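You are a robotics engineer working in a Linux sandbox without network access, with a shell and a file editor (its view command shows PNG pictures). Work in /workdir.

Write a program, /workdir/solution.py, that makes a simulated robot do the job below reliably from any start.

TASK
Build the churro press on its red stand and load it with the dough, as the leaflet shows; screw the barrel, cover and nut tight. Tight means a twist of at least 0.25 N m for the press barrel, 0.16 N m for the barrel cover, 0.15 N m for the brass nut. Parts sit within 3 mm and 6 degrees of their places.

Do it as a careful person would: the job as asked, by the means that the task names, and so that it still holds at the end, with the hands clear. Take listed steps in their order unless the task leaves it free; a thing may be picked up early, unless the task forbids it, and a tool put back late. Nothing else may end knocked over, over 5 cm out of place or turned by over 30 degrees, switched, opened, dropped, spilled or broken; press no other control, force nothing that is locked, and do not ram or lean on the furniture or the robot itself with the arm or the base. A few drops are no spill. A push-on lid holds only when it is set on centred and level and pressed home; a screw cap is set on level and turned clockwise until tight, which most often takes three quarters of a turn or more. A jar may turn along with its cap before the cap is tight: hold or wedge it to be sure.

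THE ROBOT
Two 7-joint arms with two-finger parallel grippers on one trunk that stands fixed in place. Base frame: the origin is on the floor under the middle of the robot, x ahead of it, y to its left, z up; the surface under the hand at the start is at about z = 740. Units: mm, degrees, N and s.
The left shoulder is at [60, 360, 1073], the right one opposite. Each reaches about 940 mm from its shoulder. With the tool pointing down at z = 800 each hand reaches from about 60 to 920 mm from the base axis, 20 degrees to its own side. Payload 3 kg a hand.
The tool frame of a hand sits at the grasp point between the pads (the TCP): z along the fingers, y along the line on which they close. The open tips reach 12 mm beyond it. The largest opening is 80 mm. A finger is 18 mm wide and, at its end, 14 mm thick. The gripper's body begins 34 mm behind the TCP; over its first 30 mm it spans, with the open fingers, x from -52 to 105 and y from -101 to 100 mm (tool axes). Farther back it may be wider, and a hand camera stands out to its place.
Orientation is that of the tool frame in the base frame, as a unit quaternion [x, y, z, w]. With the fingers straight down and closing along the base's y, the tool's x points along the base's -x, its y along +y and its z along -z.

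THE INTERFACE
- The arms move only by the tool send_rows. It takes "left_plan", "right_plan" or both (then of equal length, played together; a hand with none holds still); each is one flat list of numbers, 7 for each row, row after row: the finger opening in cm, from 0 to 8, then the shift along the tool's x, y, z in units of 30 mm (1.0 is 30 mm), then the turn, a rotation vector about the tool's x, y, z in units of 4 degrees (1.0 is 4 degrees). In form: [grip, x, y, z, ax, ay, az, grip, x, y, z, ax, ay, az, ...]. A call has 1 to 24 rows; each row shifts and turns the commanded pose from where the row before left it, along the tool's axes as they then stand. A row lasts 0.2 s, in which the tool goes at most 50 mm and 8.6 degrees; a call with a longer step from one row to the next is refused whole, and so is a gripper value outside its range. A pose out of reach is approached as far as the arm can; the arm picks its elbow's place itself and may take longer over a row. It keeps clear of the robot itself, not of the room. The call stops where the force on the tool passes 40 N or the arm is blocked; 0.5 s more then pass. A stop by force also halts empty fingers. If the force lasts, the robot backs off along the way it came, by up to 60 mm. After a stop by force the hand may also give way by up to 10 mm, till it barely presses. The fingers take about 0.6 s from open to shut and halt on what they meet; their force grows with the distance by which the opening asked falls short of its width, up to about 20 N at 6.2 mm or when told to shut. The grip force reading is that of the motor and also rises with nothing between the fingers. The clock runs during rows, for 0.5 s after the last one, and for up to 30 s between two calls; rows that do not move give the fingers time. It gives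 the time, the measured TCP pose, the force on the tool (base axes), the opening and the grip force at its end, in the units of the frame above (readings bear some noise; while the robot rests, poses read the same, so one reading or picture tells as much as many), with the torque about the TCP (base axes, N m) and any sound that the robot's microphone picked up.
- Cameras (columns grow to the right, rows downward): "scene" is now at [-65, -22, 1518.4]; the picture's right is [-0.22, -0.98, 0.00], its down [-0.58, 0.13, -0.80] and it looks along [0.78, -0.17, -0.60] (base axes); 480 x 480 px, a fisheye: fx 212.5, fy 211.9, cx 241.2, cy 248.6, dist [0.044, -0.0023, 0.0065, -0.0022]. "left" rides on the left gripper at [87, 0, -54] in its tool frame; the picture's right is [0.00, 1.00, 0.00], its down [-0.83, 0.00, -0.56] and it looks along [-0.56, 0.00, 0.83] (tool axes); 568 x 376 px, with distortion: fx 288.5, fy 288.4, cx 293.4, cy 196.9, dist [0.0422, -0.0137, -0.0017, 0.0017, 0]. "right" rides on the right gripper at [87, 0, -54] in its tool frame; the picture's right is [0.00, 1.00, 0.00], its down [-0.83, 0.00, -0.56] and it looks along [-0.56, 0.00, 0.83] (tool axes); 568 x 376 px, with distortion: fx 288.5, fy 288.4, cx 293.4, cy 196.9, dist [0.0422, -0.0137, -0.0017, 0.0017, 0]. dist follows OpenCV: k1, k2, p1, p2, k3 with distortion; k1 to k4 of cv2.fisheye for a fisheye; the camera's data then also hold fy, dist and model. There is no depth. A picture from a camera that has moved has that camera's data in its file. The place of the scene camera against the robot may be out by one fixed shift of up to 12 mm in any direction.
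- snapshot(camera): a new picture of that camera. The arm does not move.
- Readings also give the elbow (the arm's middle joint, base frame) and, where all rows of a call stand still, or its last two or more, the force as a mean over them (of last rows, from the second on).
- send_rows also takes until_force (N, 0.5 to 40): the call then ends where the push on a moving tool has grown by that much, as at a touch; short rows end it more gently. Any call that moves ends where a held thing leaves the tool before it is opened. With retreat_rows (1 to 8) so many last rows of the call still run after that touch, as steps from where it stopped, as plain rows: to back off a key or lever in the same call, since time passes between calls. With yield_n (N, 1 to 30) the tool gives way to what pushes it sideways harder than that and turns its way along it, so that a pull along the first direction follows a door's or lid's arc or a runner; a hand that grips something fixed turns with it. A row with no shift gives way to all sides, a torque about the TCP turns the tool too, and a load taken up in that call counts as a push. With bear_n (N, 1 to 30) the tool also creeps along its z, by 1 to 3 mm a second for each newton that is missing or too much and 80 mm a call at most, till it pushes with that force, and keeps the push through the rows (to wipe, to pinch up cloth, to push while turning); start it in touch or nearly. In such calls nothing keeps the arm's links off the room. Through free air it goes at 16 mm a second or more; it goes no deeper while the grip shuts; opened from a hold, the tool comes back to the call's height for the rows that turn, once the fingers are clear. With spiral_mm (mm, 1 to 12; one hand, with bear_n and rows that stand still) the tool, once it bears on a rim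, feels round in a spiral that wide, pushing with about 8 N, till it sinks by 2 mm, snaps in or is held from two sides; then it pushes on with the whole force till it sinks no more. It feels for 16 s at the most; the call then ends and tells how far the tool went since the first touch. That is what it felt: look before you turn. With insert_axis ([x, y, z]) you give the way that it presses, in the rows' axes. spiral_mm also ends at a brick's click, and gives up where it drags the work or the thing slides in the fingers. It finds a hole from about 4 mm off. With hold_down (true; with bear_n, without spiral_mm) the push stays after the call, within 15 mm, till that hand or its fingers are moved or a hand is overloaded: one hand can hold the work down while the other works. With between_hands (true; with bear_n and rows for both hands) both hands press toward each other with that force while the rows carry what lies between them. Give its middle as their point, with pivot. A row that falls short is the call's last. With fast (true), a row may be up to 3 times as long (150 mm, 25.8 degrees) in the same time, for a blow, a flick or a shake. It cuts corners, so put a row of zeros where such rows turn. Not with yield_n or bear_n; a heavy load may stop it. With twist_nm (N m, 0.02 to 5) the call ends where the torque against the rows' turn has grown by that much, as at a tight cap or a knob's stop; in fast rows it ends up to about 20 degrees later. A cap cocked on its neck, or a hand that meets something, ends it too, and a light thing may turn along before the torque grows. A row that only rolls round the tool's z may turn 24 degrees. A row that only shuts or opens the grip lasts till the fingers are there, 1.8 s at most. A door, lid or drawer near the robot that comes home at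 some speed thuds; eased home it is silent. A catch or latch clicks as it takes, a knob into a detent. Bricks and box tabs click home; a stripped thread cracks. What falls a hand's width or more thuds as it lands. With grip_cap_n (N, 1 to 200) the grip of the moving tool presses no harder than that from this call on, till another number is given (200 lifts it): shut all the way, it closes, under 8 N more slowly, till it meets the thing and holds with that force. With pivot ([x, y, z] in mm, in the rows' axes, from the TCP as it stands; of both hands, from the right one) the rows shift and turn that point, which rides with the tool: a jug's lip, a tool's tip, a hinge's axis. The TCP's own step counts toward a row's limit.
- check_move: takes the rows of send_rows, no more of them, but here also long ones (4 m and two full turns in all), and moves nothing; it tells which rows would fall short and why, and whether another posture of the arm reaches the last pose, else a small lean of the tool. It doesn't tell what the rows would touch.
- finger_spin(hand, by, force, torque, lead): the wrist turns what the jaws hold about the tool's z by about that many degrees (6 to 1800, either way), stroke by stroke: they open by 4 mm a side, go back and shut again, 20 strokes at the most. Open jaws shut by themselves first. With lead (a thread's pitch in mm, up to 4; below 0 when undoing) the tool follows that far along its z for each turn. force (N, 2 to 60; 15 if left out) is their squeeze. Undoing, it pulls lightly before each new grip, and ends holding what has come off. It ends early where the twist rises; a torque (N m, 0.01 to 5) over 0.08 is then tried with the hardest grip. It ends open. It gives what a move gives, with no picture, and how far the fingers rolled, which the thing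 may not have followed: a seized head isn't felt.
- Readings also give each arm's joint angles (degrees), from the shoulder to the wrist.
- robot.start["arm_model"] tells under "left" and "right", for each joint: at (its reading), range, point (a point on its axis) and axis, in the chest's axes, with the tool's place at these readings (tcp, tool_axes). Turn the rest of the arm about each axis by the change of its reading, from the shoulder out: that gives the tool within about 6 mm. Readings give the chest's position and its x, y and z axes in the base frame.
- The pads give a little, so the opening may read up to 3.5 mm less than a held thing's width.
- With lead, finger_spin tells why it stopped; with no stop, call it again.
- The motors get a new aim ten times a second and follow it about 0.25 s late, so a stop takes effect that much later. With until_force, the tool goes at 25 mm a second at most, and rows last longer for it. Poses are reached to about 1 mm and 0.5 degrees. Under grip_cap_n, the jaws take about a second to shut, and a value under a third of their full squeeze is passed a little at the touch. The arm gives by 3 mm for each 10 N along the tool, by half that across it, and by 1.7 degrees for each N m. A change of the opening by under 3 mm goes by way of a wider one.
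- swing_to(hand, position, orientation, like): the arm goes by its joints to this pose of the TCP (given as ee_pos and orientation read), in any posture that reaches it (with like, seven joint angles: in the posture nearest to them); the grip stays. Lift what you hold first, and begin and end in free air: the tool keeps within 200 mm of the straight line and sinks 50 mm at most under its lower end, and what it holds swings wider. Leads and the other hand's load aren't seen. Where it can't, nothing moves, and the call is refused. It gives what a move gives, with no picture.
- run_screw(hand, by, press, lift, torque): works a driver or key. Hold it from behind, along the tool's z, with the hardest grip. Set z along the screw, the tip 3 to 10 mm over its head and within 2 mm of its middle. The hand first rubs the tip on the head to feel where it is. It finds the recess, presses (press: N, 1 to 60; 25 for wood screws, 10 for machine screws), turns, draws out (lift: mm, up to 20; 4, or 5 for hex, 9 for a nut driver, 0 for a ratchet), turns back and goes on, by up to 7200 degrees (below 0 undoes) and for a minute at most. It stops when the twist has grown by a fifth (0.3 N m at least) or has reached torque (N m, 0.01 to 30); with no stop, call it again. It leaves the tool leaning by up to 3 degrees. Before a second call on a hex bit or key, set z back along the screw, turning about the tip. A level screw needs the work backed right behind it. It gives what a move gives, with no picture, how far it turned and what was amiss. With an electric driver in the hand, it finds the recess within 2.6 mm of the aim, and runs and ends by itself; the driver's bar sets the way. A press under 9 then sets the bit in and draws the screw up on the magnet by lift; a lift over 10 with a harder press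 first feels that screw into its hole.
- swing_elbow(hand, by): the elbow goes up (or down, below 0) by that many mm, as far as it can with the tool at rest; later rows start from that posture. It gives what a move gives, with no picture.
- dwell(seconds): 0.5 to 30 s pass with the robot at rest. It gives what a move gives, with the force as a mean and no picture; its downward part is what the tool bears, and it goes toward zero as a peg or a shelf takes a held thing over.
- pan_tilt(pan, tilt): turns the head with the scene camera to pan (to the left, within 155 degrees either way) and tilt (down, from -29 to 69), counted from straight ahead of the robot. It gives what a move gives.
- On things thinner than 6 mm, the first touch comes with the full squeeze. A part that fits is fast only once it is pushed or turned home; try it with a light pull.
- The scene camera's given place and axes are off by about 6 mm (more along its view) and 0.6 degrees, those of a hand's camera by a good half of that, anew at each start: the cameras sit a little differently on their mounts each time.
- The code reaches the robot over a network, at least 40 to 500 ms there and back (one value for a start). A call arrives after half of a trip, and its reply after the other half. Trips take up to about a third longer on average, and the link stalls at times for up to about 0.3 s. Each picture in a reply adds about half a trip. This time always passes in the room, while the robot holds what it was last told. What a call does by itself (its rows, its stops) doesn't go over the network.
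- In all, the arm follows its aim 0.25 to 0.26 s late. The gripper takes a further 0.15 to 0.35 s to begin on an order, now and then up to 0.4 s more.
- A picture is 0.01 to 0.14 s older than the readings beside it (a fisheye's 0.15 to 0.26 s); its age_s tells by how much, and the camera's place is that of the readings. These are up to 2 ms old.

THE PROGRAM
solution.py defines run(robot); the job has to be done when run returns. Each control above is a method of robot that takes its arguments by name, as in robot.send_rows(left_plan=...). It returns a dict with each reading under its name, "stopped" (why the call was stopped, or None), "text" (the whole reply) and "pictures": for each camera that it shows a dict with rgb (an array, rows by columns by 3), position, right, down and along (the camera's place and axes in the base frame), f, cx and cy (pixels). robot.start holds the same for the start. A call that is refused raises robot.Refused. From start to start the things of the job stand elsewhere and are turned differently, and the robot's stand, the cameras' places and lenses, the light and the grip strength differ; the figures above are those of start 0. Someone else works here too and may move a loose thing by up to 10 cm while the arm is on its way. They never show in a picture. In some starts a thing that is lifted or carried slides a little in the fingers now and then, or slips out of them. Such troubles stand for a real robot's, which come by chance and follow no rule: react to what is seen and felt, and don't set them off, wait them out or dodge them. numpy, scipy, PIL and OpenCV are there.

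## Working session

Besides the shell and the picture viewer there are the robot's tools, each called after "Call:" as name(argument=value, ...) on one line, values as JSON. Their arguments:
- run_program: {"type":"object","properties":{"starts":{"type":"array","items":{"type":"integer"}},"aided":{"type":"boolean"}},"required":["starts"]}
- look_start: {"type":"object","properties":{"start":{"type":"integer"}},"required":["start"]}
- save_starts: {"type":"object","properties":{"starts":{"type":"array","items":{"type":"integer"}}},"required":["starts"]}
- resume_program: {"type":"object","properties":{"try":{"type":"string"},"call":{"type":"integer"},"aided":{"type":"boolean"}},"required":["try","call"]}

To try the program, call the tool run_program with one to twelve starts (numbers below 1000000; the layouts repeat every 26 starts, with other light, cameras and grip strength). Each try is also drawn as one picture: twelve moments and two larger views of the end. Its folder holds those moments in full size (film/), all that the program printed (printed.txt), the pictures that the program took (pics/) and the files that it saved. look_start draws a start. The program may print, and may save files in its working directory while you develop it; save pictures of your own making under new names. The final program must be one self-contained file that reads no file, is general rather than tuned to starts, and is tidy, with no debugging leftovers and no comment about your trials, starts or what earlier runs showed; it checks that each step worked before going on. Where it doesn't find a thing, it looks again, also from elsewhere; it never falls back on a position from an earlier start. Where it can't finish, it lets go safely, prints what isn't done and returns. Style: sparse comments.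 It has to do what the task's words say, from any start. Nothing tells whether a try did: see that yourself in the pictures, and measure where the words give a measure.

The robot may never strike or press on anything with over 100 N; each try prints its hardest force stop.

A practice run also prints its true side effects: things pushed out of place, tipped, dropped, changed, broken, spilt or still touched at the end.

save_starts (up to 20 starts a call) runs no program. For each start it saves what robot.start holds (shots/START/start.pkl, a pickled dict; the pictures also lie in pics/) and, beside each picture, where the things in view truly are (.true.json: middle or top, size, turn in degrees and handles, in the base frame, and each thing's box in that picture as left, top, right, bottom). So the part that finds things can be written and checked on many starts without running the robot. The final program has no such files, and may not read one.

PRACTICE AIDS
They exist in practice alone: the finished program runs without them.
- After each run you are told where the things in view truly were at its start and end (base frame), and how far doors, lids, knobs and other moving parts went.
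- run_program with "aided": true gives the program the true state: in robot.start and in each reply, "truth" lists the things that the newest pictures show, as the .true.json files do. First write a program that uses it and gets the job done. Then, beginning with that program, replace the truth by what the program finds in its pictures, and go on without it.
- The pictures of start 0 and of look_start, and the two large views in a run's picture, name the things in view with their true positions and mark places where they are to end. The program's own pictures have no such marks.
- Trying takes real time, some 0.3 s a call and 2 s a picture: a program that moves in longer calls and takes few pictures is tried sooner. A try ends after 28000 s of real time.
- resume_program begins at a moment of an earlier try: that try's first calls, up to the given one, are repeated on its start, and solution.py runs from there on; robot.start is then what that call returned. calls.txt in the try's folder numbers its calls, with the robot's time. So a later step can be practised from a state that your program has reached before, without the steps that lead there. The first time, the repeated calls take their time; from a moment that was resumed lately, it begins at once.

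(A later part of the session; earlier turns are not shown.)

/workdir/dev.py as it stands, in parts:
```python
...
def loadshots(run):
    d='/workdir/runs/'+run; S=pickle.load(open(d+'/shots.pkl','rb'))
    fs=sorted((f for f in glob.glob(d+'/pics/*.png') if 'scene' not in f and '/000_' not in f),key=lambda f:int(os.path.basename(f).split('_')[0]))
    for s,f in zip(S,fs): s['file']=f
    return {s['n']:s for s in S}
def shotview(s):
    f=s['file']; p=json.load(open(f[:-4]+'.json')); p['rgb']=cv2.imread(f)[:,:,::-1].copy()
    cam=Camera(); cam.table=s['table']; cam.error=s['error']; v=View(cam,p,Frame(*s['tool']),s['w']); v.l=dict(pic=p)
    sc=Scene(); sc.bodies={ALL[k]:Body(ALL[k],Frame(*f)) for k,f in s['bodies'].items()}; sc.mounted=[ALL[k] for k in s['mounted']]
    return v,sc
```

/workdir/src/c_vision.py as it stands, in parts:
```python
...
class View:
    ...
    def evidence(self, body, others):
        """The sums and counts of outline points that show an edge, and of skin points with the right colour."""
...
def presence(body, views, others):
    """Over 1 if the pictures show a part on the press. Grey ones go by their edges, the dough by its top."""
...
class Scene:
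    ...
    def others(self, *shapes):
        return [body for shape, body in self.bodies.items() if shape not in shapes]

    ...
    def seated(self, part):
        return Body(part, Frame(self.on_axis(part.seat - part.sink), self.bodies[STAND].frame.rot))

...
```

```bash
cd /workdir && cat src/e_plan.py; cat devhooks.py lg.py sv.py build.sh ed.py
```

```text
# ---------------------------------------------------------------- planning

Move = namedtuple('Move', 'cost arm pose hover opening end_yaw body', defaults=[None, None])
PALM_POINTS = Shape('palm', PALM).rims[0]
RAKE = 80.0


def reach_below(tilt):
    """How far the lowest corner of a finger lies under the grasp point."""
    return 12 * np.cos(np.radians(tilt)) + 9.5 * abs(np.sin(np.radians(tilt)))


def gripped(body, pose):
    """The body in the tool's frame once the pads have centred it."""
    body = body.moved(pose.frame.inverse())
    axis = body.frame.rot[:, 2]
    if abs(axis[1]) < 0.7:
        body = body.moved(Frame(np.zeros(3), turn(np.degrees(np.cross(axis, unit(axis * [1, 0, 1]))))))
    return body.shifted(body.middle * [0, -1, 0])


def usual_load(part, tilt):
    pose = Pose(UP * (part.tips + reach_below(tilt)), 0.0, tilt)
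    return gripped(Body(part, Frame(np.zeros(3), np.eye(3))), pose)


def levelling(load):
    """The tilt of the tool at which the load stands upright or, failing that, lies flat; and whether it stands."""
    x, y, z = load.frame.rot[:, 2]
    tilt = float(np.degrees(np.arctan2(x, -z)))
    if abs(y) > 0.7:
        return 0.0, False
    return (tilt, True) if abs(tilt) < 62 else (wrap(tilt + 90, 180), False)


def setting(load, spot, yaw):
    """The tool pose in which the load rests on the spot."""
    pose = Pose(np.zeros(3), float(yaw), levelling(load)[0])
    body = load.moved(pose.frame)
    return pose._replace(pos=spot - vec(body.middle[:2], body.cloud[:, 2].min()))


def windings(arm, spot, yaw, step):
    """The yaws that many degrees apart which the wrist might reach over the spot, clockwise."""
    first = yaw + step * np.floor((arm.kin.heading(spot) + 205 - yaw) / step)
    return np.arange(first, arm.kin.heading(spot) - 205, -step)


def cheapest(moves):
    return min((move for move in moves if move and np.isfinite(move.cost)), key=lambda move: move.cost, default=None)


class Space:
    """The points that an arm has to keep clear of."""

    def __init__(self, arm, clouds):
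        self.kin = arm.kin
        self.points = np.vstack(clouds)
        self.around = cache(lambda cell: self.points[(np.abs(self.points - 60 * np.array(cell)) < 250).all(1)])
        self.tall = cKDTree(self.points[self.points[:, 2] > TABLE + 60], balanced_tree=False)

    def crowding(self, pose, opening, margin=0.0, load=None):
        """A cost that grows as the hand nears things, infinite within the margin."""
        frame = pose.frame
        if frame.pos[2] + (PALM_POINTS @ frame.rot[2]).min() < TABLE + 4 + margin:
            return np.inf
        local = frame.local(self.around(tuple(np.round(frame.points(UP * -70) / 60))))
        if load:
            near = local[norm(local - load.middle) < load.shape.size + margin]
            if load.moved(frame).cloud[:, 2].min() < TABLE + margin or load.distance(near).min(initial=99) < margin:
                return np.inf
        x, y, z = local.T
        local = local[(x > -75) & (x < 135) & (np.abs(y) < 125) & (z < 35)]
        if not len(local):
            return 0.0
        gaps = np.array([solid.distance(local).min() - allowance
                         for solids, allowance in ((fingers(opening), 0.3), (PALM, 4)) for solid in solids])
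        return np.inf if gaps.min() < margin else 0.3 * (np.maximum(0, 1 - gaps / 12) ** 2).sum()

    def postures(self, poses):
        """The joint angles for the poses and what they cost, infinite where the arm cannot take them."""
        joints, reached = self.kin.solve(poses)
        gaps = self.tall.query(self.kin.limbs(joints), distance_upper_bound=120)[0].min(1) - LINK_RADIUS
        costs = self.kin.strain(joints, [pose.tilt for pose in poses]) + ramp(-gaps, -45, -8)
        return joints, np.where(reached & (gaps > 8), costs, np.inf)

    def efforts(self, poses, hovers):
        return self.postures(poses + hovers)[1].reshape(2, -1).max(0)

    def descent(self, pose, hover, opening):
        return max(self.crowding(pose.towards(hover, t), opening) for t in (0, 0.3, 0.65, 1))

    def passable(self, start, goal, opening, margin, load, grace):
        """Whether the arm can go straight to the goal; the first few postures, as many as `grace`, may be awkward."""
        count = 2 + int(max(norm(goal.pos - start.pos) / 22, np.hypot(goal.yaw - start.yaw, goal.tilt - start.tilt) / 10))
        poses = [start.towards(goal, t) for t in np.linspace(0, 1, count)]
        if margin and any(self.crowding(pose, opening, margin, load) == np.inf for pose in poses):
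            return False
        joints, costs = self.postures(poses)
        return np.isfinite(costs[min(grace, count - 1):]).all() and np.abs(np.diff(joints, axis=0)).max() < 45


class Planner:
    def __init__(self, scene, arms):
        self.scene, self.arms = scene, arms
        self.chance = np.random.default_rng(0)
        self.whims = {}
        self.variety = 0.0

    def partner(self, arm):
        return self.arms[arm is self.arms[0]]

    def space(self, arm, bodies, extra=()):
        other = self.partner(arm)
        return Space(arm, [body.cloud for body in bodies]
                     + [BACK_SHELF.cloud, other.cloud if other.busy else other.rest_cloud, *extra])

    def vary(self, amount):
        """Makes later choices differ from the ones that failed."""
        self.variety, self.whims = amount, {}

    def preference(self, arm, pose):
        key = arm.name, round(pose.yaw / 30), round(pose.tilt / 10)
        whim = self.whims.setdefault(key, self.chance.random())
        return self.variety * whim + abs(pose.yaw - arm.aim.yaw) / 2000 - 0.15 * pose.near(arm.aim.at(pose.pos[2]), 12, 5)

    def waypoints(self, arm, goal):
        """The start, the goal, poses over each of them, and easy ones to pass through."""
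        start, shoulder = arm.aim, arm.kin.shoulder
        ups, downs = ([pose.raised(rise) for rise in (25, 60, 110, 170, 240, 320) if pose.pos[2] + rise < 1170]
                      for pose in (start, goal))
        vias = [Pose(vec(shoulder[:2] + reach * unit(pose.pos[:2] - shoulder[:2]), height), pose.yaw)
                for pose in (start.towards(goal, 0.5), start, goal) for reach in (450, 600) for height in (950, 1090, 1170)]
        vias += [Pose(pose.pos + UP * rise, pose.yaw) for pose in (start, goal) if abs(pose.tilt) > 5 for rise in (60, 130)]
        return [start, goal, *ups, *downs, *vias], range(2, 2 + len(ups)), range(2 + len(ups), 2 + len(ups) + len(downs))

    def route(self, arm, goal):
        """The shortest chain of waypoints that rises, crosses over and comes down to the goal."""
        space = self.space(arm, self.scene.others(arm.load and arm.load.shape))
        nodes, ups, downs = self.waypoints(arm, goal)
        upright = [(0, up) for up in ups] + [(down, 1) for down in downs]
        places = np.array([node.pos for node in nodes])
        usable = np.isfinite(space.postures(nodes)[1]) | (np.arange(len(nodes)) == 0)

        @cache
        def passable(a, b, margin, grace):
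            return space.passable(nodes[a], nodes[b], max(arm.jaws, arm.opening), margin, arm.load, grace)

        for margin, grace in (20, 1), (8, 1), (8, 4):
            lengths = np.where(usable, norm(places[:, None] - places) + 100, np.inf)
            lengths[tuple(np.array(upright, int).reshape(-1, 2).T)] -= 99
            while (before := dijkstra(lengths, indices=0, return_predecessors=True)[1])[1] >= 0:
                path = [1]
                while path[0]:
                    path.insert(0, before[path[0]])
                blocked = next((leg for leg in zip(path, path[1:])
                                if not passable(*leg, 0 if leg in upright else margin, 1 if leg[0] else grace)), None)
                if not blocked:
                    return [nodes[i] for i in path[1:]]
                lengths[blocked] = np.inf
        raise Trouble(f'the {arm.name} hand finds no clear way')

    def grips(self, arm, body):
        """The ways to take hold of a body, each with a cost and the body as the hand would treat it."""
        part = body.shape
        if body.frame.lean < 45:
            axis, steep = body.frame.rot[:, 2], body.frame.lean > 8
            first = bearing(axis) if steep and part is not HANDLE else body.frame.yaw * bool(part.period)
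            yaws = windings(arm, body.middle, first, 180 if part is HANDLE else 15)
            for tilt, shift, yaw in product((0, 12, -12, 24, -24, 50), (0, 32, -32) if part is HANDLE else (0,), yaws):
                spot = body.frame.points(vec(shift, 0, part.tips)) + UP * reach_below(tilt)
                askew = abs(axis @ about_z(yaw)[:, int(steep)])  # the pads can squeeze out a slight lean only
                yield abs(tilt) / 25 + abs(shift) / 30 + 12 * askew, Pose(spot, yaw, tilt), body
        else:
            flipped = Body(part, body.frame.then(Frame(UP * part.height, about_y(180))))
            ways = [(body, 0, depth) for depth in (0.2, 0.45)]
            if part is DOUGH:
                ways += [(flipped, 0, 0.2), (flipped, 0, 0.45), (body, 90, 0.5)]
            for (lying, across, depth), tilt in product(ways, (0, 12, 24, 40, 50, -12, -24)):
                for yaw in windings(arm, body.middle, bearing(lying.frame.rot[:, 2]) + across, 180):
                    spot = lying.frame.points(UP * part.height * (1 - depth))
                    spot[2] = max(spot[2], TABLE + 1.5 + reach_below(tilt))
                    yield depth, Pose(spot, yaw, tilt), lying

    def grasp(self, part, destination=None, obstacles=None):
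        """The best way to pick the part up so that it can go on to the destination, or None."""
        body = self.scene.bodies[part]
        obstacles = self.scene.others(part) if obstacles is None else obstacles
        if any(overlaps(body.shifted(UP * rise), [other], 1.5, 1) for rise in (8, 20)
               for other in obstacles if other.shape in self.scene.loose and other.middle[2] > body.middle[2]):
            return None
        options, onward, best = [], {}, None
        top = body.cloud[:, 2].max()
        for arm in self.arms:
            space = self.space(arm, obstacles)
            costs, poses, bodies = zip(*self.grips(arm, body))
            hovers = [pose.at(max(top + 12 + reach_below(pose.tilt), pose.pos[2] + 35)) for pose in poses]
            costs = space.efforts(list(poses), hovers) + costs + [self.preference(arm, pose) for pose in poses]
            options += [(Move(cost, arm, pose, hover, None, body=held), space)
                        for cost, pose, hover, held in zip(costs, poses, hovers, bodies) if np.isfinite(cost)]
        for move, space in sorted(options, key=lambda option: option[0].cost):
            known = [m.cost for key, m in onward.items() if m and key[0] == move.arm.name]
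            ahead = min(known, default=0) if body.frame.lean < 45 else 0
            if best and move.cost + ahead + 0.02 > best.cost:
                continue
            load = gripped(move.body, move.pose)
            if min(solid.distance(load.cloud).min() for solid in PALM) < 1:
                continue
            move = cheapest(move._replace(opening=opening, cost=move.cost + extra + space.descent(move.pose, move.hover, opening))
                            for opening, extra in ((min(80, span(load) + 24), 0), (span(load) + 11, 0.4)))
            if move and destination:
                kept = load.frame.rot if part is COLLAR else load.frame.rot[:, 2]
                key = move.arm.name, *np.round(vec(load.frame.pos, 10 * kept.ravel()))
                if key not in onward:
                    onward[key] = destination(move.arm, load)
                move = onward[key] and move._replace(cost=move.cost + onward[key].cost)
            best = cheapest([best, move])
        return best

    def lowerings(self, arm, load, spot, yaws, height, space):
        """For each yaw, the move that brings the load down on the spot from that height and lets it go."""
        poses = [setting(load, spot, yaw) for yaw in yaws]
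        hovers = [pose.raised(height - spot[2]) for pose in poses]
        opening = span(load) + 13
        return [Move(cost + (space.descent(pose, hover, opening) if np.isfinite(cost) else 0), arm, pose, hover, opening)
                for cost, pose, hover in zip(space.efforts(poses, hovers), poses, hovers)]

    def preferred(self, moves):
        return cheapest(move._replace(cost=move.cost + self.preference(move.arm, move.pose)) for move in moves)

    def sweep(self, arm, load, spot, height, space, least):
        """The longest clockwise turn of the load on the spot, as a move to its start with the yaw of its end."""
        moves = self.lowerings(arm, load, spot, windings(arm, spot, 0, 10), height, space)
        costs = np.array([move.cost for move in moves])
        runs = ndimage.find_objects(ndimage.label(costs < costs.min() + 0.6)[0])
        run = max((moves[cells] for cells, in runs), key=len, default=[])
        if 10 * (len(run) - 1) < least:
            return None
        return run[0]._replace(cost=costs.min() + 8 / len(run), end_yaw=run[-1].pose.yaw)

    def seat(self, arm, load):
        """The best way to bring the load to its seat on the press, or None."""
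        part, scene = load.shape, self.scene
        spot, height = scene.on_axis(part.seat), scene.top + 20
        space = self.space(arm, scene.others(part))
        tilt, stands = levelling(load)
        if not stands or abs(tilt) > 30 and part not in (COVER, DOUGH) or part is HANDLE and abs(load.middle[0]) > 20:
            return None
        if part.thread or part is HANDLE:
            return self.sweep(arm, load, spot, height, space, 100 if part is HANDLE else 30)
        yaws = windings(arm, spot, 0, 20)
        if part is COLLAR:
            yaw = scene.bodies[STAND].frame.yaw - load.moved(setting(load, spot, 0).frame).frame.yaw
            yaws = windings(arm, spot, yaw, 180)
        return self.preferred(self.lowerings(arm, load, spot, yaws, height, space))

    def free_spots(self, part):
        """Roomy places on the table that both arms reach."""
        spots = np.array([(x, y, TABLE) for x in range(370, 730, 20) for y in range(-300, 301, 20)], float)
        room = np.full(len(spots), 75.0)
        for body in self.scene.others(part):
            tall = body.shape is STAND or body.cloud[:, 2].max() > TABLE + 40
            room = np.minimum(room, body.distance(spots + 5 * UP) - part.radius - 60 * tall)
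        reaches = np.array([norm(spots[:, :2] - arm.kin.shoulder[:2]) for arm in self.arms])
        worth = room - np.maximum(0, reaches.max(0) - 680) / 2 - np.maximum(0, 450 - reaches.min(0)) / 2
        worth -= norm(spots - self.scene.on_axis(0)) / 50
        chosen = []
        for spot in spots[np.argsort(-worth)[:60]]:
            if all(norm(spot - other) > 70 for other in chosen):
                chosen.append(spot)
        return chosen[:3]

    def spot(self, arm, load):
        """The best way to stand the load on a free place of the table, or None."""
        space = self.space(arm, self.scene.others(load.shape))
        for rank, spot in enumerate(self.free_spots(load.shape)):
            move = self.preferred(self.lowerings(arm, load, spot, windings(arm, spot, 0, 30), TABLE + 35, space))
            if move:
                return move._replace(cost=move.cost + rank + 4 * (not levelling(load)[1]))
        return None

    def screwing(self, part, arms=None, extra=(), least=30):
        """The best way to grip a mounted part and turn it on, or None."""
        spot = self.scene.seated(part).frame.pos
        moves = []
        for arm in arms or [arm for arm in self.arms if not arm.busy]:
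            space = self.space(arm, self.scene.others(part), extra)
            for tilt in (50, 58) if part is COVER else (0, 15, -15):
                move = self.sweep(arm, usual_load(part, tilt), spot, self.scene.top + 15 - part.tips, space, least)
                moves.append(move and move._replace(cost=move.cost + abs(tilt) / 30))
        return cheapest(moves)

    def steadying(self, yaws):
        """The best way for one hand to hold an end of the handle, lying at one of the yaws,
        that leaves the other hand room to turn the nut."""
        centre = self.scene.on_axis(HANDLE.seat + HANDLE.height / 2)
        options = []
        for arm in self.arms:
            space = self.space(arm, self.scene.others(HANDLE))
            poses = [Pose(centre + np.sign(tilt) * about_z(wound) @ [50, 0, 0], wound, tilt) for yaw in yaws
                     for wound in windings(arm, centre, yaw, 180) for tilt in (60.0, 75.0, 90.0, -60.0, -75.0, -90.0)]
            hovers = [pose.raised(50) for pose in poses]
            joints = arm.kin.solve(poses)[0]
            costs = space.efforts(poses, hovers) + [self.preference(arm, pose) for pose in poses]
            costs -= [0.3 * (abs(wrap(pose.yaw - self.scene.bodies[STAND].frame.yaw, 180)) < 1) for pose in poses]
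            options += [(Move(cost + space.descent(pose, hover, 48), arm, pose, hover, 48.0), posture)
                        for cost, pose, hover, posture in zip(costs, poses, hovers, joints) if np.isfinite(cost)]
        moves = []
        for move, posture in sorted(options, key=lambda option: option[0].cost):
            if len(moves) >= 24 and any(moves):
                break
            turning = self.screwing(NUT, [self.partner(move.arm)], [move.arm.kin.cloud(posture, move.pose.frame, 24)])
            moves.append(turning and move._replace(cost=move.cost + turning.cost))
        return cheapest(moves)

    def raking(self, part):
        """The best way to set the fingertips down behind a part and draw it nearer, or None."""
        body, others = self.scene.bodies[part], self.scene.others(part)
        moves = []
        for arm, heading in product(self.arms, (0, 25, -25, 50, -50)):
            away, across = about_z(heading).T[:2]
            ends = [body.shifted(-away * RAKE * share) for share in (0.5, 1)]
            if any(overlaps(end, others, 1) for end in ends):
                continue
            space = self.space(arm, others)
            opening = min(60, 0.3 * np.ptp(body.cloud @ across))
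            depth = ((body.cloud - body.middle) @ away).max() + 16
            poses = [Pose(vec((body.middle + away * depth)[:2], TABLE + 2 + reach_below(tilt)), yaw, tilt)
                     for yaw in windings(arm, body.middle, heading, 180) for tilt in range(-40, 41, 8)]
            hovers = [pose.at(body.cloud[:, 2].max() + 30) for pose in poses]
            for cost, pose, hover in zip(space.efforts(poses, hovers), poses, hovers):
                if np.isfinite(cost):
                    cost += max(space.descent(pose, end, opening) for end in (hover, pose.shifted(-away * RAKE)))
                    moves.append(Move(cost + abs(heading) / 25, arm, pose, hover, opening, body=ends[1]))
        return self.preferred(moves)

    def blocker(self, part):
        """A loose neighbour that has to go before the part can be picked up, or None."""
        scene, body = self.scene, self.scene.bodies[part]
        near = sorted(neighbours(body, [scene.bodies[other] for other in scene.loose], 110),
                      key=lambda other: other.distance(body.cloud).min())
        movable = [other.shape for other in near if self.grasp(other.shape, self.spot)]
        freeing = [shape for shape in movable if self.grasp(part, self.spot, scene.others(part, shape))]
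        return (freeing + movable + [None])[0]

    def shut_in(self, part):
        """Whether the growing press will keep the hands from the part by the time that it is needed."""
        fixed = self.scene.others(*STEPS) + [self.scene.seated(earlier) for earlier in STEPS[:STEPS.index(part)]]
        return not self.grasp(part, None, fixed)


# ---- development hooks
import functools, json, pickle, time, traceback
np.set_printoptions(precision=1, suppress=True, linewidth=220)
_LOG = open('log.txt', 'w')
_S = dict(depth=0, n=0, truth={}, job=None, shots=[], pics=0)
_SH = dict(stand=STAND, collar=COLLAR, nozzle=NOZZLE, ring=RING, barrel=BARREL, roll=DOUGH, plunger=PLUNGER, cover=COVER, handle=HANDLE, nut=NUT, board=BOARD)


def _log(*a):
    print(' ' * _S['depth'] + ' '.join(str(x) for x in a), file=_LOG, flush=True)


def _fmt(x):
    if isinstance(x, Shape): return x.name
    if isinstance(x, Arm): return x.name
    if isinstance(x, Pose): return '(%s y%.1f t%.1f)' % (x.pos, x.yaw, x.tilt)
    if isinstance(x, Move): return 'Move(%.1f %s %s o%.0f %s)' % (x.cost, x.arm.name, _fmt(x.pose), x.opening or 0, _fmt(x.end_yaw))
    if isinstance(x, Body): return '<%s %s y%.0f l%.1f>' % (x.shape.name, x.middle, x.frame.yaw, x.frame.lean)
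    if isinstance(x, float): return '%.3g' % x
    if isinstance(x, (list, tuple)): return '[' + ' '.join(map(_fmt, x)) + ']'
    if isinstance(x, View) or callable(x): return ''
    return str(x)


_call = Link.__call__


def _logged_call(self, control, **kw):
    _S['n'] += 1
    try:
        r = _call(self, control, **kw)
    except Trouble as e:
        _log('#%d REFUSED' % _S['n'], control, e); raise
    if control == 'snapshot':
        _S['seen'] = r.get('truth') or []
        return r
    job = _S['job']
    names = [k[:-5] for k in kw if k.endswith('_plan')] or ([kw['hand']] if 'hand' in kw else ['left', 'right'])
    known = ('chest', 'head', 'elbow', 'joint', 'time', 'ee_pos', 'orientation', 'force', 'torque', 'opening', 'stopped in', 'stops so', 'truth')
    extra = [l for l in r['text'].split('\n') if l and not any(k in l.split(':')[0] for k in known)]
    s = '#%d t%.1f %s' % (_S['n'], r['time'], control[:5])
    for a in job.arms:
        if a.name in names:
            m = a.read('wrist_torque')
            s += ' %s%s %s F%s M[%.2f %.2f %.2f] w%.1f' % (a.name[0], len(kw.get(a.name + '_plan', [])) // 7 or '', _fmt(a.pose), a.read('force'), *m, a.opening)
    _log(s, *['%s=%s' % (k, _fmt(v)) for k, v in kw.items() if not k.endswith('_plan') and k not in ('insert_axis', 'hand', 'position', 'orientation', 'like')], *(['j', job.arms[kw['hand'] == 'right'].read('joint angles').round()] if 'like' in kw else []), *[e[:200] for e in extra], ('STOP ' + r['stopped'][:110]) if r['stopped'] else '')
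    return r


Link.__call__ = _logged_call


def _trace(cls, name):
    f = getattr(cls, name)

    @functools.wraps(f)
    def g(self, *a, **k):
        _log('>', name, *map(_fmt, a), *['%s=%s' % (x, _fmt(y)) for x, y in k.items()])
        _S['depth'] += 1
        try:
            r = f(self, *a, **k)
        except Trouble as e:
            _S['depth'] -= 1; _log('!', name, e); raise
        _S['depth'] -= 1
        if r is not None and not isinstance(r, list): _log('<', name, _fmt(r))
        return r
    setattr(cls, name, g)


for _n, _f in list(vars(Job).items()):
    if callable(_f) and not _n.startswith('_') and _n not in ('photograph', 'park', 'persist', 'work'):
        _trace(Job, _n)
for _n in ('find', 'confirm', 'track', 'track_press', 'find_on_press', 'handle_on_press', 'calibrate'):
    if hasattr(Scene, _n): _trace(Scene, _n)
_trace(Arm, 'wiggle')
_photo = Job.photograph


def _pack(scene):
    return {s.name: (b.frame.pos, b.frame.rot) for s, b in scene.bodies.items()}


def _compare(job, things):
    out = []
    for t in things:
        sh = _SH.get(t['name'].split()[-1])
        if sh in job.scene.bodies:
            b = job.scene.bodies[sh]
            d = b.middle - t['centre']
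            dy = wrap(b.frame.yaw - t['yaw'], 180) if sh.period else 0
            if norm(d) > 1.6 or abs(dy) > 1.5 or t['tilt'] > 1 or sh in job.scene.mounted[-1:]:
                out.append('%s d%s dy%.0f T%s y%.0f t%.0f;' % (t['name'].split()[-1], d, dy, np.array(t['centre']), t['yaw'], t['tilt']))
    if out: _log('TRUTH', *out)


def _logged_photo(self, arm):
    v = _photo(self, arm)
    _S['shots'].append(dict(n=_S['n'], arm=arm.name, tool=tuple(arm.frame), w=arm.opening, error=v.camera.error, table=v.camera.table,
                            bodies=_pack(self.scene), mounted=[p.name for p in self.scene.mounted], truth=_S['seen'], held=arm.load and arm.load.shape.name))
    _log('photo #%d' % _S['n'], arm.name, 'j', arm.read('joint angles').round())
    return v


Job.photograph = _logged_photo


def _after(cls, name):
    f = getattr(cls, name)

    def g(self, *a, **k):
        try:
            return f(self, *a, **k)
        finally:
            _compare(_S['job'], _S.get('seen', []))
    setattr(cls, name, g)


for _n in ('look', 'check', 'get_bearings', 'inspect', 'survey'):
    _after(Job, _n)
_init = Job.__init__


def _logged_init(self, robot):
    _S['job'] = self
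    _init(self, robot)


Job.__init__ = _logged_init
_run = run


def run(robot):
    try:
        _run(robot)
    except Exception:
        _log(traceback.format_exc()); print(traceback.format_exc()[-700:])
    finally:
        pickle.dump(_S['shots'], open('shots.pkl', 'wb'))
        print('t=%.0f calls=%d cpu=%.0f' % (_S['job'].link.now['time'], _S['n'], time.process_time()))
import sys,re
f=sys.argv[1]; a,b=int(sys.argv[2]),int(sys.argv[3]); mode=sys.argv[4] if len(sys.argv)>4 else ''
for i,l in enumerate(open(f'runs/{f}/log.txt').read().split('\n')[a-1:b],a):
    l=re.sub(r' +',' ',l).strip().replace('[ ','[').replace(' ]',']').replace('send_ ','')
    if 'TRUTH' in l: l=re.sub(r'(board|nut) d\[[^;]*(74\d|750)\.\][^;]*;','',l); l=re.sub(r'd\[[^\]]*\] dy\S+ ','',l) if 'd' not in mode else l
    l=re.sub(r'STOP stopped in row (\d+) \(\w+ hand\):? (the )?',r'STOP\1 ',l).replace('force on the tool changed by as much as was asked','touch')
    l=re.sub(r'M\[\S+ \S+ (\S+)\]',r'M\1',l) if 'm' not in mode else l
    if 'q' in mode and (re.match(r'#\d+ t\S+ [lr][12] ',l) and 'STOP' not in l and '=' not in l or l.startswith(('photo','< track','> track','> look','> travel','> shut','> in_hand','> approach','> twist','> close_on','> confirm'))): continue
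    print(l[:int(sys.argv[5]) if len(sys.argv)>5 else 170])
from dev import *
run=sys.argv[1]; S=loadshots(run); ims=[]
for n in sys.argv[2:]:
    raw=n.endswith('r'); s=S[int(n.rstrip('r'))]; v,sc=shotview(s)
    im=draw(v,[] if raw else [b for b in sc.bodies.values() if b.shape is not LEAFLET],k=1.3); cv2.putText(im,n,(5,20),0,0.7,(0,0,255),2); ims.append(im)
if len(ims)%2 and len(ims)>1: ims.append(ims[0]*0)
cv2.imwrite('/workdir/view.png',np.vstack([np.hstack(ims[i:i+2]) for i in range(0,len(ims),2)]))
#!/bin/sh
cd /workdir; cat src/[a-f]_*.py > solution.py
[ "$1" = final ] || cat devhooks.py >> solution.py
python -c "import ast;ast.parse(open('/workdir/solution.py').read())"; wc -l solution.py
def sub(f,a,b):
    s=open(f).read(); assert s.count(a)==1,(f,a,s.count(a)); open(f,'w').write(s.replace(a,b))
def cut(f,a,b,new):
    s=open(f).read(); assert s.count(a)==1,(f,a,s.count(a)); i=s.index(a); j=s.index(b,i) if b else len(s); open(f,'w').write(s[:i]+new+s[j:])
A,B,C,D,E,F=['/workdir/src/'+n for n in ('a_base.py','b_shapes.py','c_vision.py','d_motion.py','e_plan.py','f_task.py')]
```

```bash
cd /workdir && cat runs/031_start25/printed.txt; grep -n "mount dough\|step dough\|step plunger" runs/031_start25/log.txt; n=$(grep -n "step dough" runs/031_start25/log.txt | head -1 | cut -d: -f1); python lg.py 031_start25 $n $((n+90)) d 260
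```

```text
dough: the dough is not where it was
plunger: the plunger does not show in its place
plunger: not found: plunger
plunger: not found: plunger
plunger: not found: plunger
plunger: not found: plunger
plunger: not found: plunger
gave up on this step: plunger. Not done: plunger, barrel cover, handle, brass nut
t=1188 calls=620 cpu=158
354:> step dough
355: > mount dough
405:> step dough
406:> step plunger
> step dough
> mount dough
> take dough
> approach dough
> travel left ([714.5 229.5 832.] y-165.0 t0.0)
#150 t318.4 l12 ([711.9 229.9 833.4] y-164.6 t-0.0) F[-0.5 0.1 -0.2] M0.04 w67.2
#151 t319.8 swing l ([714.5 229.8 832.] y-164.9 t-0.1) F[0.3 -0.1 0.] M0.00 w67.2 j [-6. 40. 19. 99. -18. 44. -143.]
#152 t321.1 swing l ([714.2 229.6 832.] y-165.1 t-0.2) F[-0.4 0.6 -0.4] M0.02 w67.2 j [8. 38. 4. 100. -3. 42. -152.]
> look left dough
photo #153 left j [8. 38. 4. 100. -3. 42. -152.]
> track dough
> find dough [] [[508.4 23.4]
[920.6 435.6]]
< find False
< track False
! look the dough is not where it was
TRUTH barrel d[-0.8 -0.7 -0.] dy0 T[661. -92. 861.] y63 t0; 
! approach the dough is not where it was
! take the dough is not where it was
! mount the dough is not where it was
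! step the dough is not where it was
> recover dough
> free_hands
> at_press [714.5 229.5 832.]
< at_press False
> let_go left 80.2 872
#154 t323.0 l1 ([714.3 229.5 831.9] y-165.1 t-0.2) F[0.6 -0.2 -0.5] M-0.01 w79.8
#155 t324.7 l5 ([714.6 229.7 871.7] y-165.1 t-0.2) F[-0.5 0.1 0.5] M0.01 w79.8
> inspect dough
> photographs left [([660.2 -92.7 998.] y63.0 t0.0) ([660.2 -92.7 998.] y-37.0 t0.0) ([660.2 -92.7 998.] y-137.0 t0.0)]
> travel left ([660.2 -92.7 998.] y63.0 t0.0)
#156 t330.3 l24 ([673.3 -16. 968.7] y8.4 t-0.1) F[-1. 0.3 -0.7] M-0.02 w79.8
#157 t332.8 l9 ([660.9 -93.8 999.6] y62.8 t-0.3) F[1.7 0.1 -0.3] M0.01 w79.8
#158 t334.2 swing l ([660.5 -92.7 997.8] y62.8 t0.1) F[1.2 -0.4 -0.3] M0.01 w79.8 j [44. 43. -10. 67. 7. 71. 96.]
#159 t335.5 swing l ([660.1 -92.7 998.2] y62.9 t-0.1) F[0.2 0. 0.4] M-0.01 w79.8 j [32. 42. 7. 67. -5. 71. 102.]
photo #160 left j [32. 42. 7. 67. -5. 71. 102.]
> travel left ([660.2 -92.7 998.] y-37.0 t0.0)
#161 t339.6 l16 ([660.1 -93. 998.] y-36.8 t-0.1) F[-0.3 0.3 -0.5] M-0.01 w79.8
#162 t340.9 swing l ([660.4 -91.9 998.7] y-36.8 t0.0) F[0.7 0.4 0.3] M0.02 w79.8 j [32. 42. 8. 67. -6. 71. 3.]
photo #163 left j [32. 42. 8. 67. -6. 71. 3.]
> travel left ([660.2 -92.7 998.] y-137.0 t0.0)
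#164 t344.9 l16 ([660.5 -92.9 997.7] y-137.0 t-0.0) F[-0.3 1.4 -0.1] M0.01 w79.8
#165 t346.2 swing l ([659.7 -93.3 998.7] y-136.9 t-0.0) F[0.2 0.5 0.2] M0.02 w79.8 j [31. 43. 9. 66. -6. 72. -97.]
photo #166 left j [31. 43. 9. 66. -6. 72. -97.]
> track_press
< track_press True
> find_on_press dough []
> confirm dough []
< confirm True
< inspect True
TRUTH roll d[-147.8 -326.8 82.] dy0 T[808. 234. 769.] y27 t0; 
> step dough
> step plunger
> mount plunger
> take plunger
> approach plunger
> travel right ([451.6 -367.9 899.5] y0.0 t0.0)
#167 t354.8 l21 ([450.5 518.9 1099.8] y-0.0 t0.1) F[0.6 0.2 0.2] M0.00 w79.8
#168 t356.1 swing l ([450.6 519.9 1099.9] y-0.1 t0.1) F[-0.2 0.4 -0.8] M0.00 w79.8 j [-16. -23. -5. 138. -3. 65. -20.]
#169 t358.3 r8 ([452. -367.9 899.6] y0.2 t-0.2) F[0.4 0.4 1.3] M0.01 w33.5
> look right plunger
photo #170 right j [-2. -8. 1. 158. -0. 30. -1.]
> track plunger
< track True
TRUTH roll d[-147.8 -326.8 82.] dy0 T[808. 234. 769.] y27 t0; 
< approach Move(0.1 right ([451.7 -367.5 856.] y0.0 t0.0) o34 None)
> close_on Move(0.1 right ([451.7 -367.5 856.] y0.0 t0.0) o34 None) <plunger [451.7 -367.5 807.8] y-0 l0.0>
#171 t359.7 r1 ([451.9 -368.1 899.7] y0.2 t-0.3) F[-0.2 0.4 0.1] M0.02 w33.5
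#172 t362.3 r10 ([452.2 -368.2 855.6] y0.2 t-0.3) F[-0.8 0.2 0.2] M0.00 w33.5 until_force=7
> shut right <plunger [451.7 -367.5 807.8] y-0 l0.0>
#173 t363.6 r1 ([452.2 -368.2 855.7] y0.2 t-0.3) F[-0.4 0.6 -0.3] M-0.01 w8.9
#174 t365.2 r5 ([451.3 -368.2 899.3] y0.2 t-0.2) F[0.5 0. -1.7] M0.00 w8.9
< take right
> insert right
> approach stand
> travel right ([660.7 -92.8 1053.7] y0.0 t-0.3)
#175 t370.0 r20 ([659.6 -92.8 1054.6] y0.1 t-0.7) F[0.1 -0.1 -0.1] M0.04 w8.9
#176 t371.1 swing r ([660.9 -93.6 1053.5] y0.1 t-0.6) F[-0.7 -0.6 -1.4] M-0.01 w8.9 j [18. 20. 7. 95. -3. 65. 26.]
> look right stand
photo #177 right j [18. 20. 7. 95. -3. 65. 26.]
> track_press
< track_press True
TRUTH roll d[-147.7 -326.7 82.] dy0 T[808. 234. 769.] y27 t0; 
< approach Move(-0.1 right ([660.7 -92.7 995.7] y0.0 t-0.3) o23 None)
> lower Move(-0.1 right ([660.7 -92.7 995.7] y0.0 t-0.3) o23 None)
#178 t372.7 r1 ([661. -92.8 1044.] y0.1 t-0.5) F[-0.4 0.2 -1.] M0.00 w8.9
#179 t377.6 r21 ([661.4 -92.6 991.8] y0.1 t-0.5) F[-0.6 -0.5 -0.9] M0.02 w8.9 until_force=4
< lower True
> let_go right 23 1.07e+03
#180 t378.8 r1 ([661.4 -92.6 992.] y0.1 t-0.5) F[0.5 0.2 -0.5] M0.00 w22.8
#181 t380.7 r6 ([660.3 -92.8 1065.2] y0.1 t-0.5) F[-0.2 -0.3 0.6] M0.01 w22.8
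```

```bash
cd /workdir && export OMP_NUM_THREADS=1 OPENBLAS_NUM_THREADS=1 && cat dev.py && python - <<'E'
from dev import *
S=loadshots('031_start25')
for i,s in enumerate(S): print(i,s['n'],s['arm'],s['held'],s['mounted'][-1:], end=' | ')
E
```

```text
import json,glob,pickle,sys,os,time
SRC=''.join(open(f).read() for f in sorted(glob.glob('/workdir/'+os.environ.get('SRC','src')+'/[a-c]_*.py')) if 'motion' not in f)
exec(compile(SRC,'SRC','exec'))
np.set_printoptions(precision=2, suppress=True, linewidth=200)
SH=dict(stand=STAND,collar=COLLAR,nozzle=NOZZLE,ring=RING,barrel=BARREL,roll=DOUGH,plunger=PLUNGER,cover=COVER,handle=HANDLE,nut=NUT,board=BOARD)
def tbody(t):
    sh=SH.get(t['name'].split()[-1])
    if sh is None: return None
    R=about_z(t['yaw'])
    if t['tilt']>3: R=about_z(t['yaw'])@about_y(t['tilt'])
    c=np.array(t['centre'],float)
    H={STAND:64,NUT:19}.get(sh,sh.height)
    pos=c-R[:,2]*H/2
    if t['tilt']<=1:
        for z in (740,752):
            if abs(pos[2]-z)<1: pos[2]=z
    return Body(sh,Frame(pos,R))
def loadrun(d):
    L=json.load(open(d+'/log.json'))
    fs=sorted(f for f in glob.glob(d+'/pics/*.png') if 'scene' not in f and '/000_' not in f)
    for l,f in zip(L,fs):
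        p=json.load(open(f[:-4]+'.json')); p['rgb']=cv2.imread(f)[:,:,::-1].copy(); l['pic']=p; l['file']=f
        l['tool']=Frame(np.array(l['pos']),np.array(l['rot']))
    return L
RUNS=sorted(glob.glob('/workdir/runs/019_*')+glob.glob('/workdir/runs/020_*'))
def views_of(L):
    cams={'left':Camera(),'right':Camera()}
    V=[]
    for l in L:
        v=View(cams[l['arm']],l['pic'],l['tool'],l['w']); v.l=l; V.append(v)
    return cams,V
def truths(L):
    T={}
    for l in L:
        for t in l['truth']: T[t['name'].split()[-1]]=t
    return T
def draw(v,bodies,k=2,others=(),only=None,hand=False):
    im=cv2.resize(v.l['pic']['rgb'][:,:,::-1],None,fx=k,fy=k,interpolation=cv2.INTER_CUBIC)
    for b in (only or bodies):
        c=v.contour([b],[o for o in bodies if o is not b]+list(others))
        for p,i,o in zip(c.pixels,c.inner,c.outer):
            cv2.circle(im,tuple(np.round(((p+0.5)*k-0.5)*16).astype(int)),int(9*max(1,k/3)),(0,255,0) if i!=o and i<SHINY else (255,255,0),-1,cv2.LINE_AA,4)
    if hand:
        for p in v.project(v.hand.frame.points(v.hand.shape.rims[0])): cv2.circle(im,tuple(np.round(p*k).astype(int)),1,(255,0,255),-1)
    return im
def crop(v,b,bodies,size=300,pad=1.15):
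    P=v.project(b.cloud); c=(P.min(0)+P.max(0))/2; h=max((P.max(0)-P.min(0)).max()/2*pad,12); k=size/2/h
    M=np.array([[k,0,size/2-c[0]*k],[0,k,size/2-c[1]*k]])
    im=cv2.warpAffine(v.l['pic']['rgb'][:,:,::-1],M,(size,size),flags=cv2.INTER_CUBIC)
    ct=v.contour([b],[o for o in bodies if o.shape is not b.shape])
    for p,i,o in zip(ct.pixels,ct.inner,ct.outer):
        cv2.circle(im,tuple(np.round((M@[*p,1])*16).astype(int)),11,(0,255,0) if i!=o and i<SHINY else (255,255,0),-1,cv2.LINE_AA,4)
    return im
MOUNT=Frame(vec(87,0,-54),Rotation.from_matrix(np.array([[0,1,0],[-0.83,0,-0.56],[-0.56,0,0.83]]).T).as_matrix())
def loadpic(f,w=80):
    p=json.load(open(f[:-4]+'.json')); p['rgb']=cv2.imread(f)[:,:,::-1].copy()
    eye=Frame(np.array(p['position']),Rotation.from_matrix(np.array([p['right'],p['down'],p['along']]).T).as_matrix())
    return dict(pic=p,file=f,tool=eye.then(MOUNT.inverse()),w=w,arm='left' if 'left' in f else 'right')
ALL={s.name:s for s in [*SH.values(),LEAFLET]}
def loadshots(run):
    d='/workdir/runs/'+run; S=pickle.load(open(d+'/shots.pkl','rb'))
    fs=sorted((f for f in glob.glob(d+'/pics/*.png') if 'scene' not in f and '/000_' not in f),key=lambda f:int(os.path.basename(f).split('_')[0]))
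    for s,f in zip(S,fs): s['file']=f
    return {s['n']:s for s in S}
def shotview(s):
    f=s['file']; p=json.load(open(f[:-4]+'.json')); p['rgb']=cv2.imread(f)[:,:,::-1].copy()
    cam=Camera(); cam.table=s['table']; cam.error=s['error']; v=View(cam,p,Frame(*s['tool']),s['w']); v.l=dict(pic=p)
    sc=Scene(); sc.bodies={ALL[k]:Body(ALL[k],Frame(*f)) for k,f in s['bodies'].items()}; sc.mounted=[ALL[k] for k in s['mounted']]
    return v,scTraceback (most recent call last):
  File "<stdin>", line 3, in <module>
TypeError: 'int' object is not subscriptable
```

```bash
cd /workdir && export OMP_NUM_THREADS=1 OPENBLAS_NUM_THREADS=1 && python sv.py 031_start25 153r 160r 163r 166r && python - <<'E'
from dev import *
S=loadshots('031_start25')
for n in (160,163,166):
    v,sc=shotview(S[n]); b=sc.seated(DOUGH); print(n, v.evidence(b,sc.others(DOUGH)), presence(b,[v],sc.others(DOUGH)))
E
cat t_in.py | head -40
```

```text
160 [ 6.96 29.   47.63 79.  ] 2.281186955185229
163 [ 2.46 30.   37.96 79.  ] 1.818211873372396
166 [ 4.17 29.   36.99 80.  ] 1.7514449177366316
from dev import *
import re
for run in sys.argv[1:]:
    S=loadshots(run); log=open(f'runs/{run}/log.txt').read()
    for p,n in re.findall(r'> check \w+ ([a-z ]+?) *\n *photo #(\d+)',log):
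        if p not in ('press barrel','dough','plunger'): continue
        s=S[int(n)]; v,sc=shotview(s)
        out=[]
        for part in (DOUGH,PLUNGER):
            if part is DOUGH and p=='plunger': continue
            b=sc.seated(part); o=sc.others(part,PLUNGER) 
            e=v.evidence(b,o)
            f=refined(b,[v],o,rough=(),fine=CLOSE)
            out.append('%s L%.2f ev%s C%.2f Cf%.2f d%s'%(part.name,likeness(b,[v],o),e.round(),crispness(b,v,o),crispness(f,v,o),(f.middle-b.middle).round(1)))
        print(run[4:],n,p,*out,sep=' | ')
```

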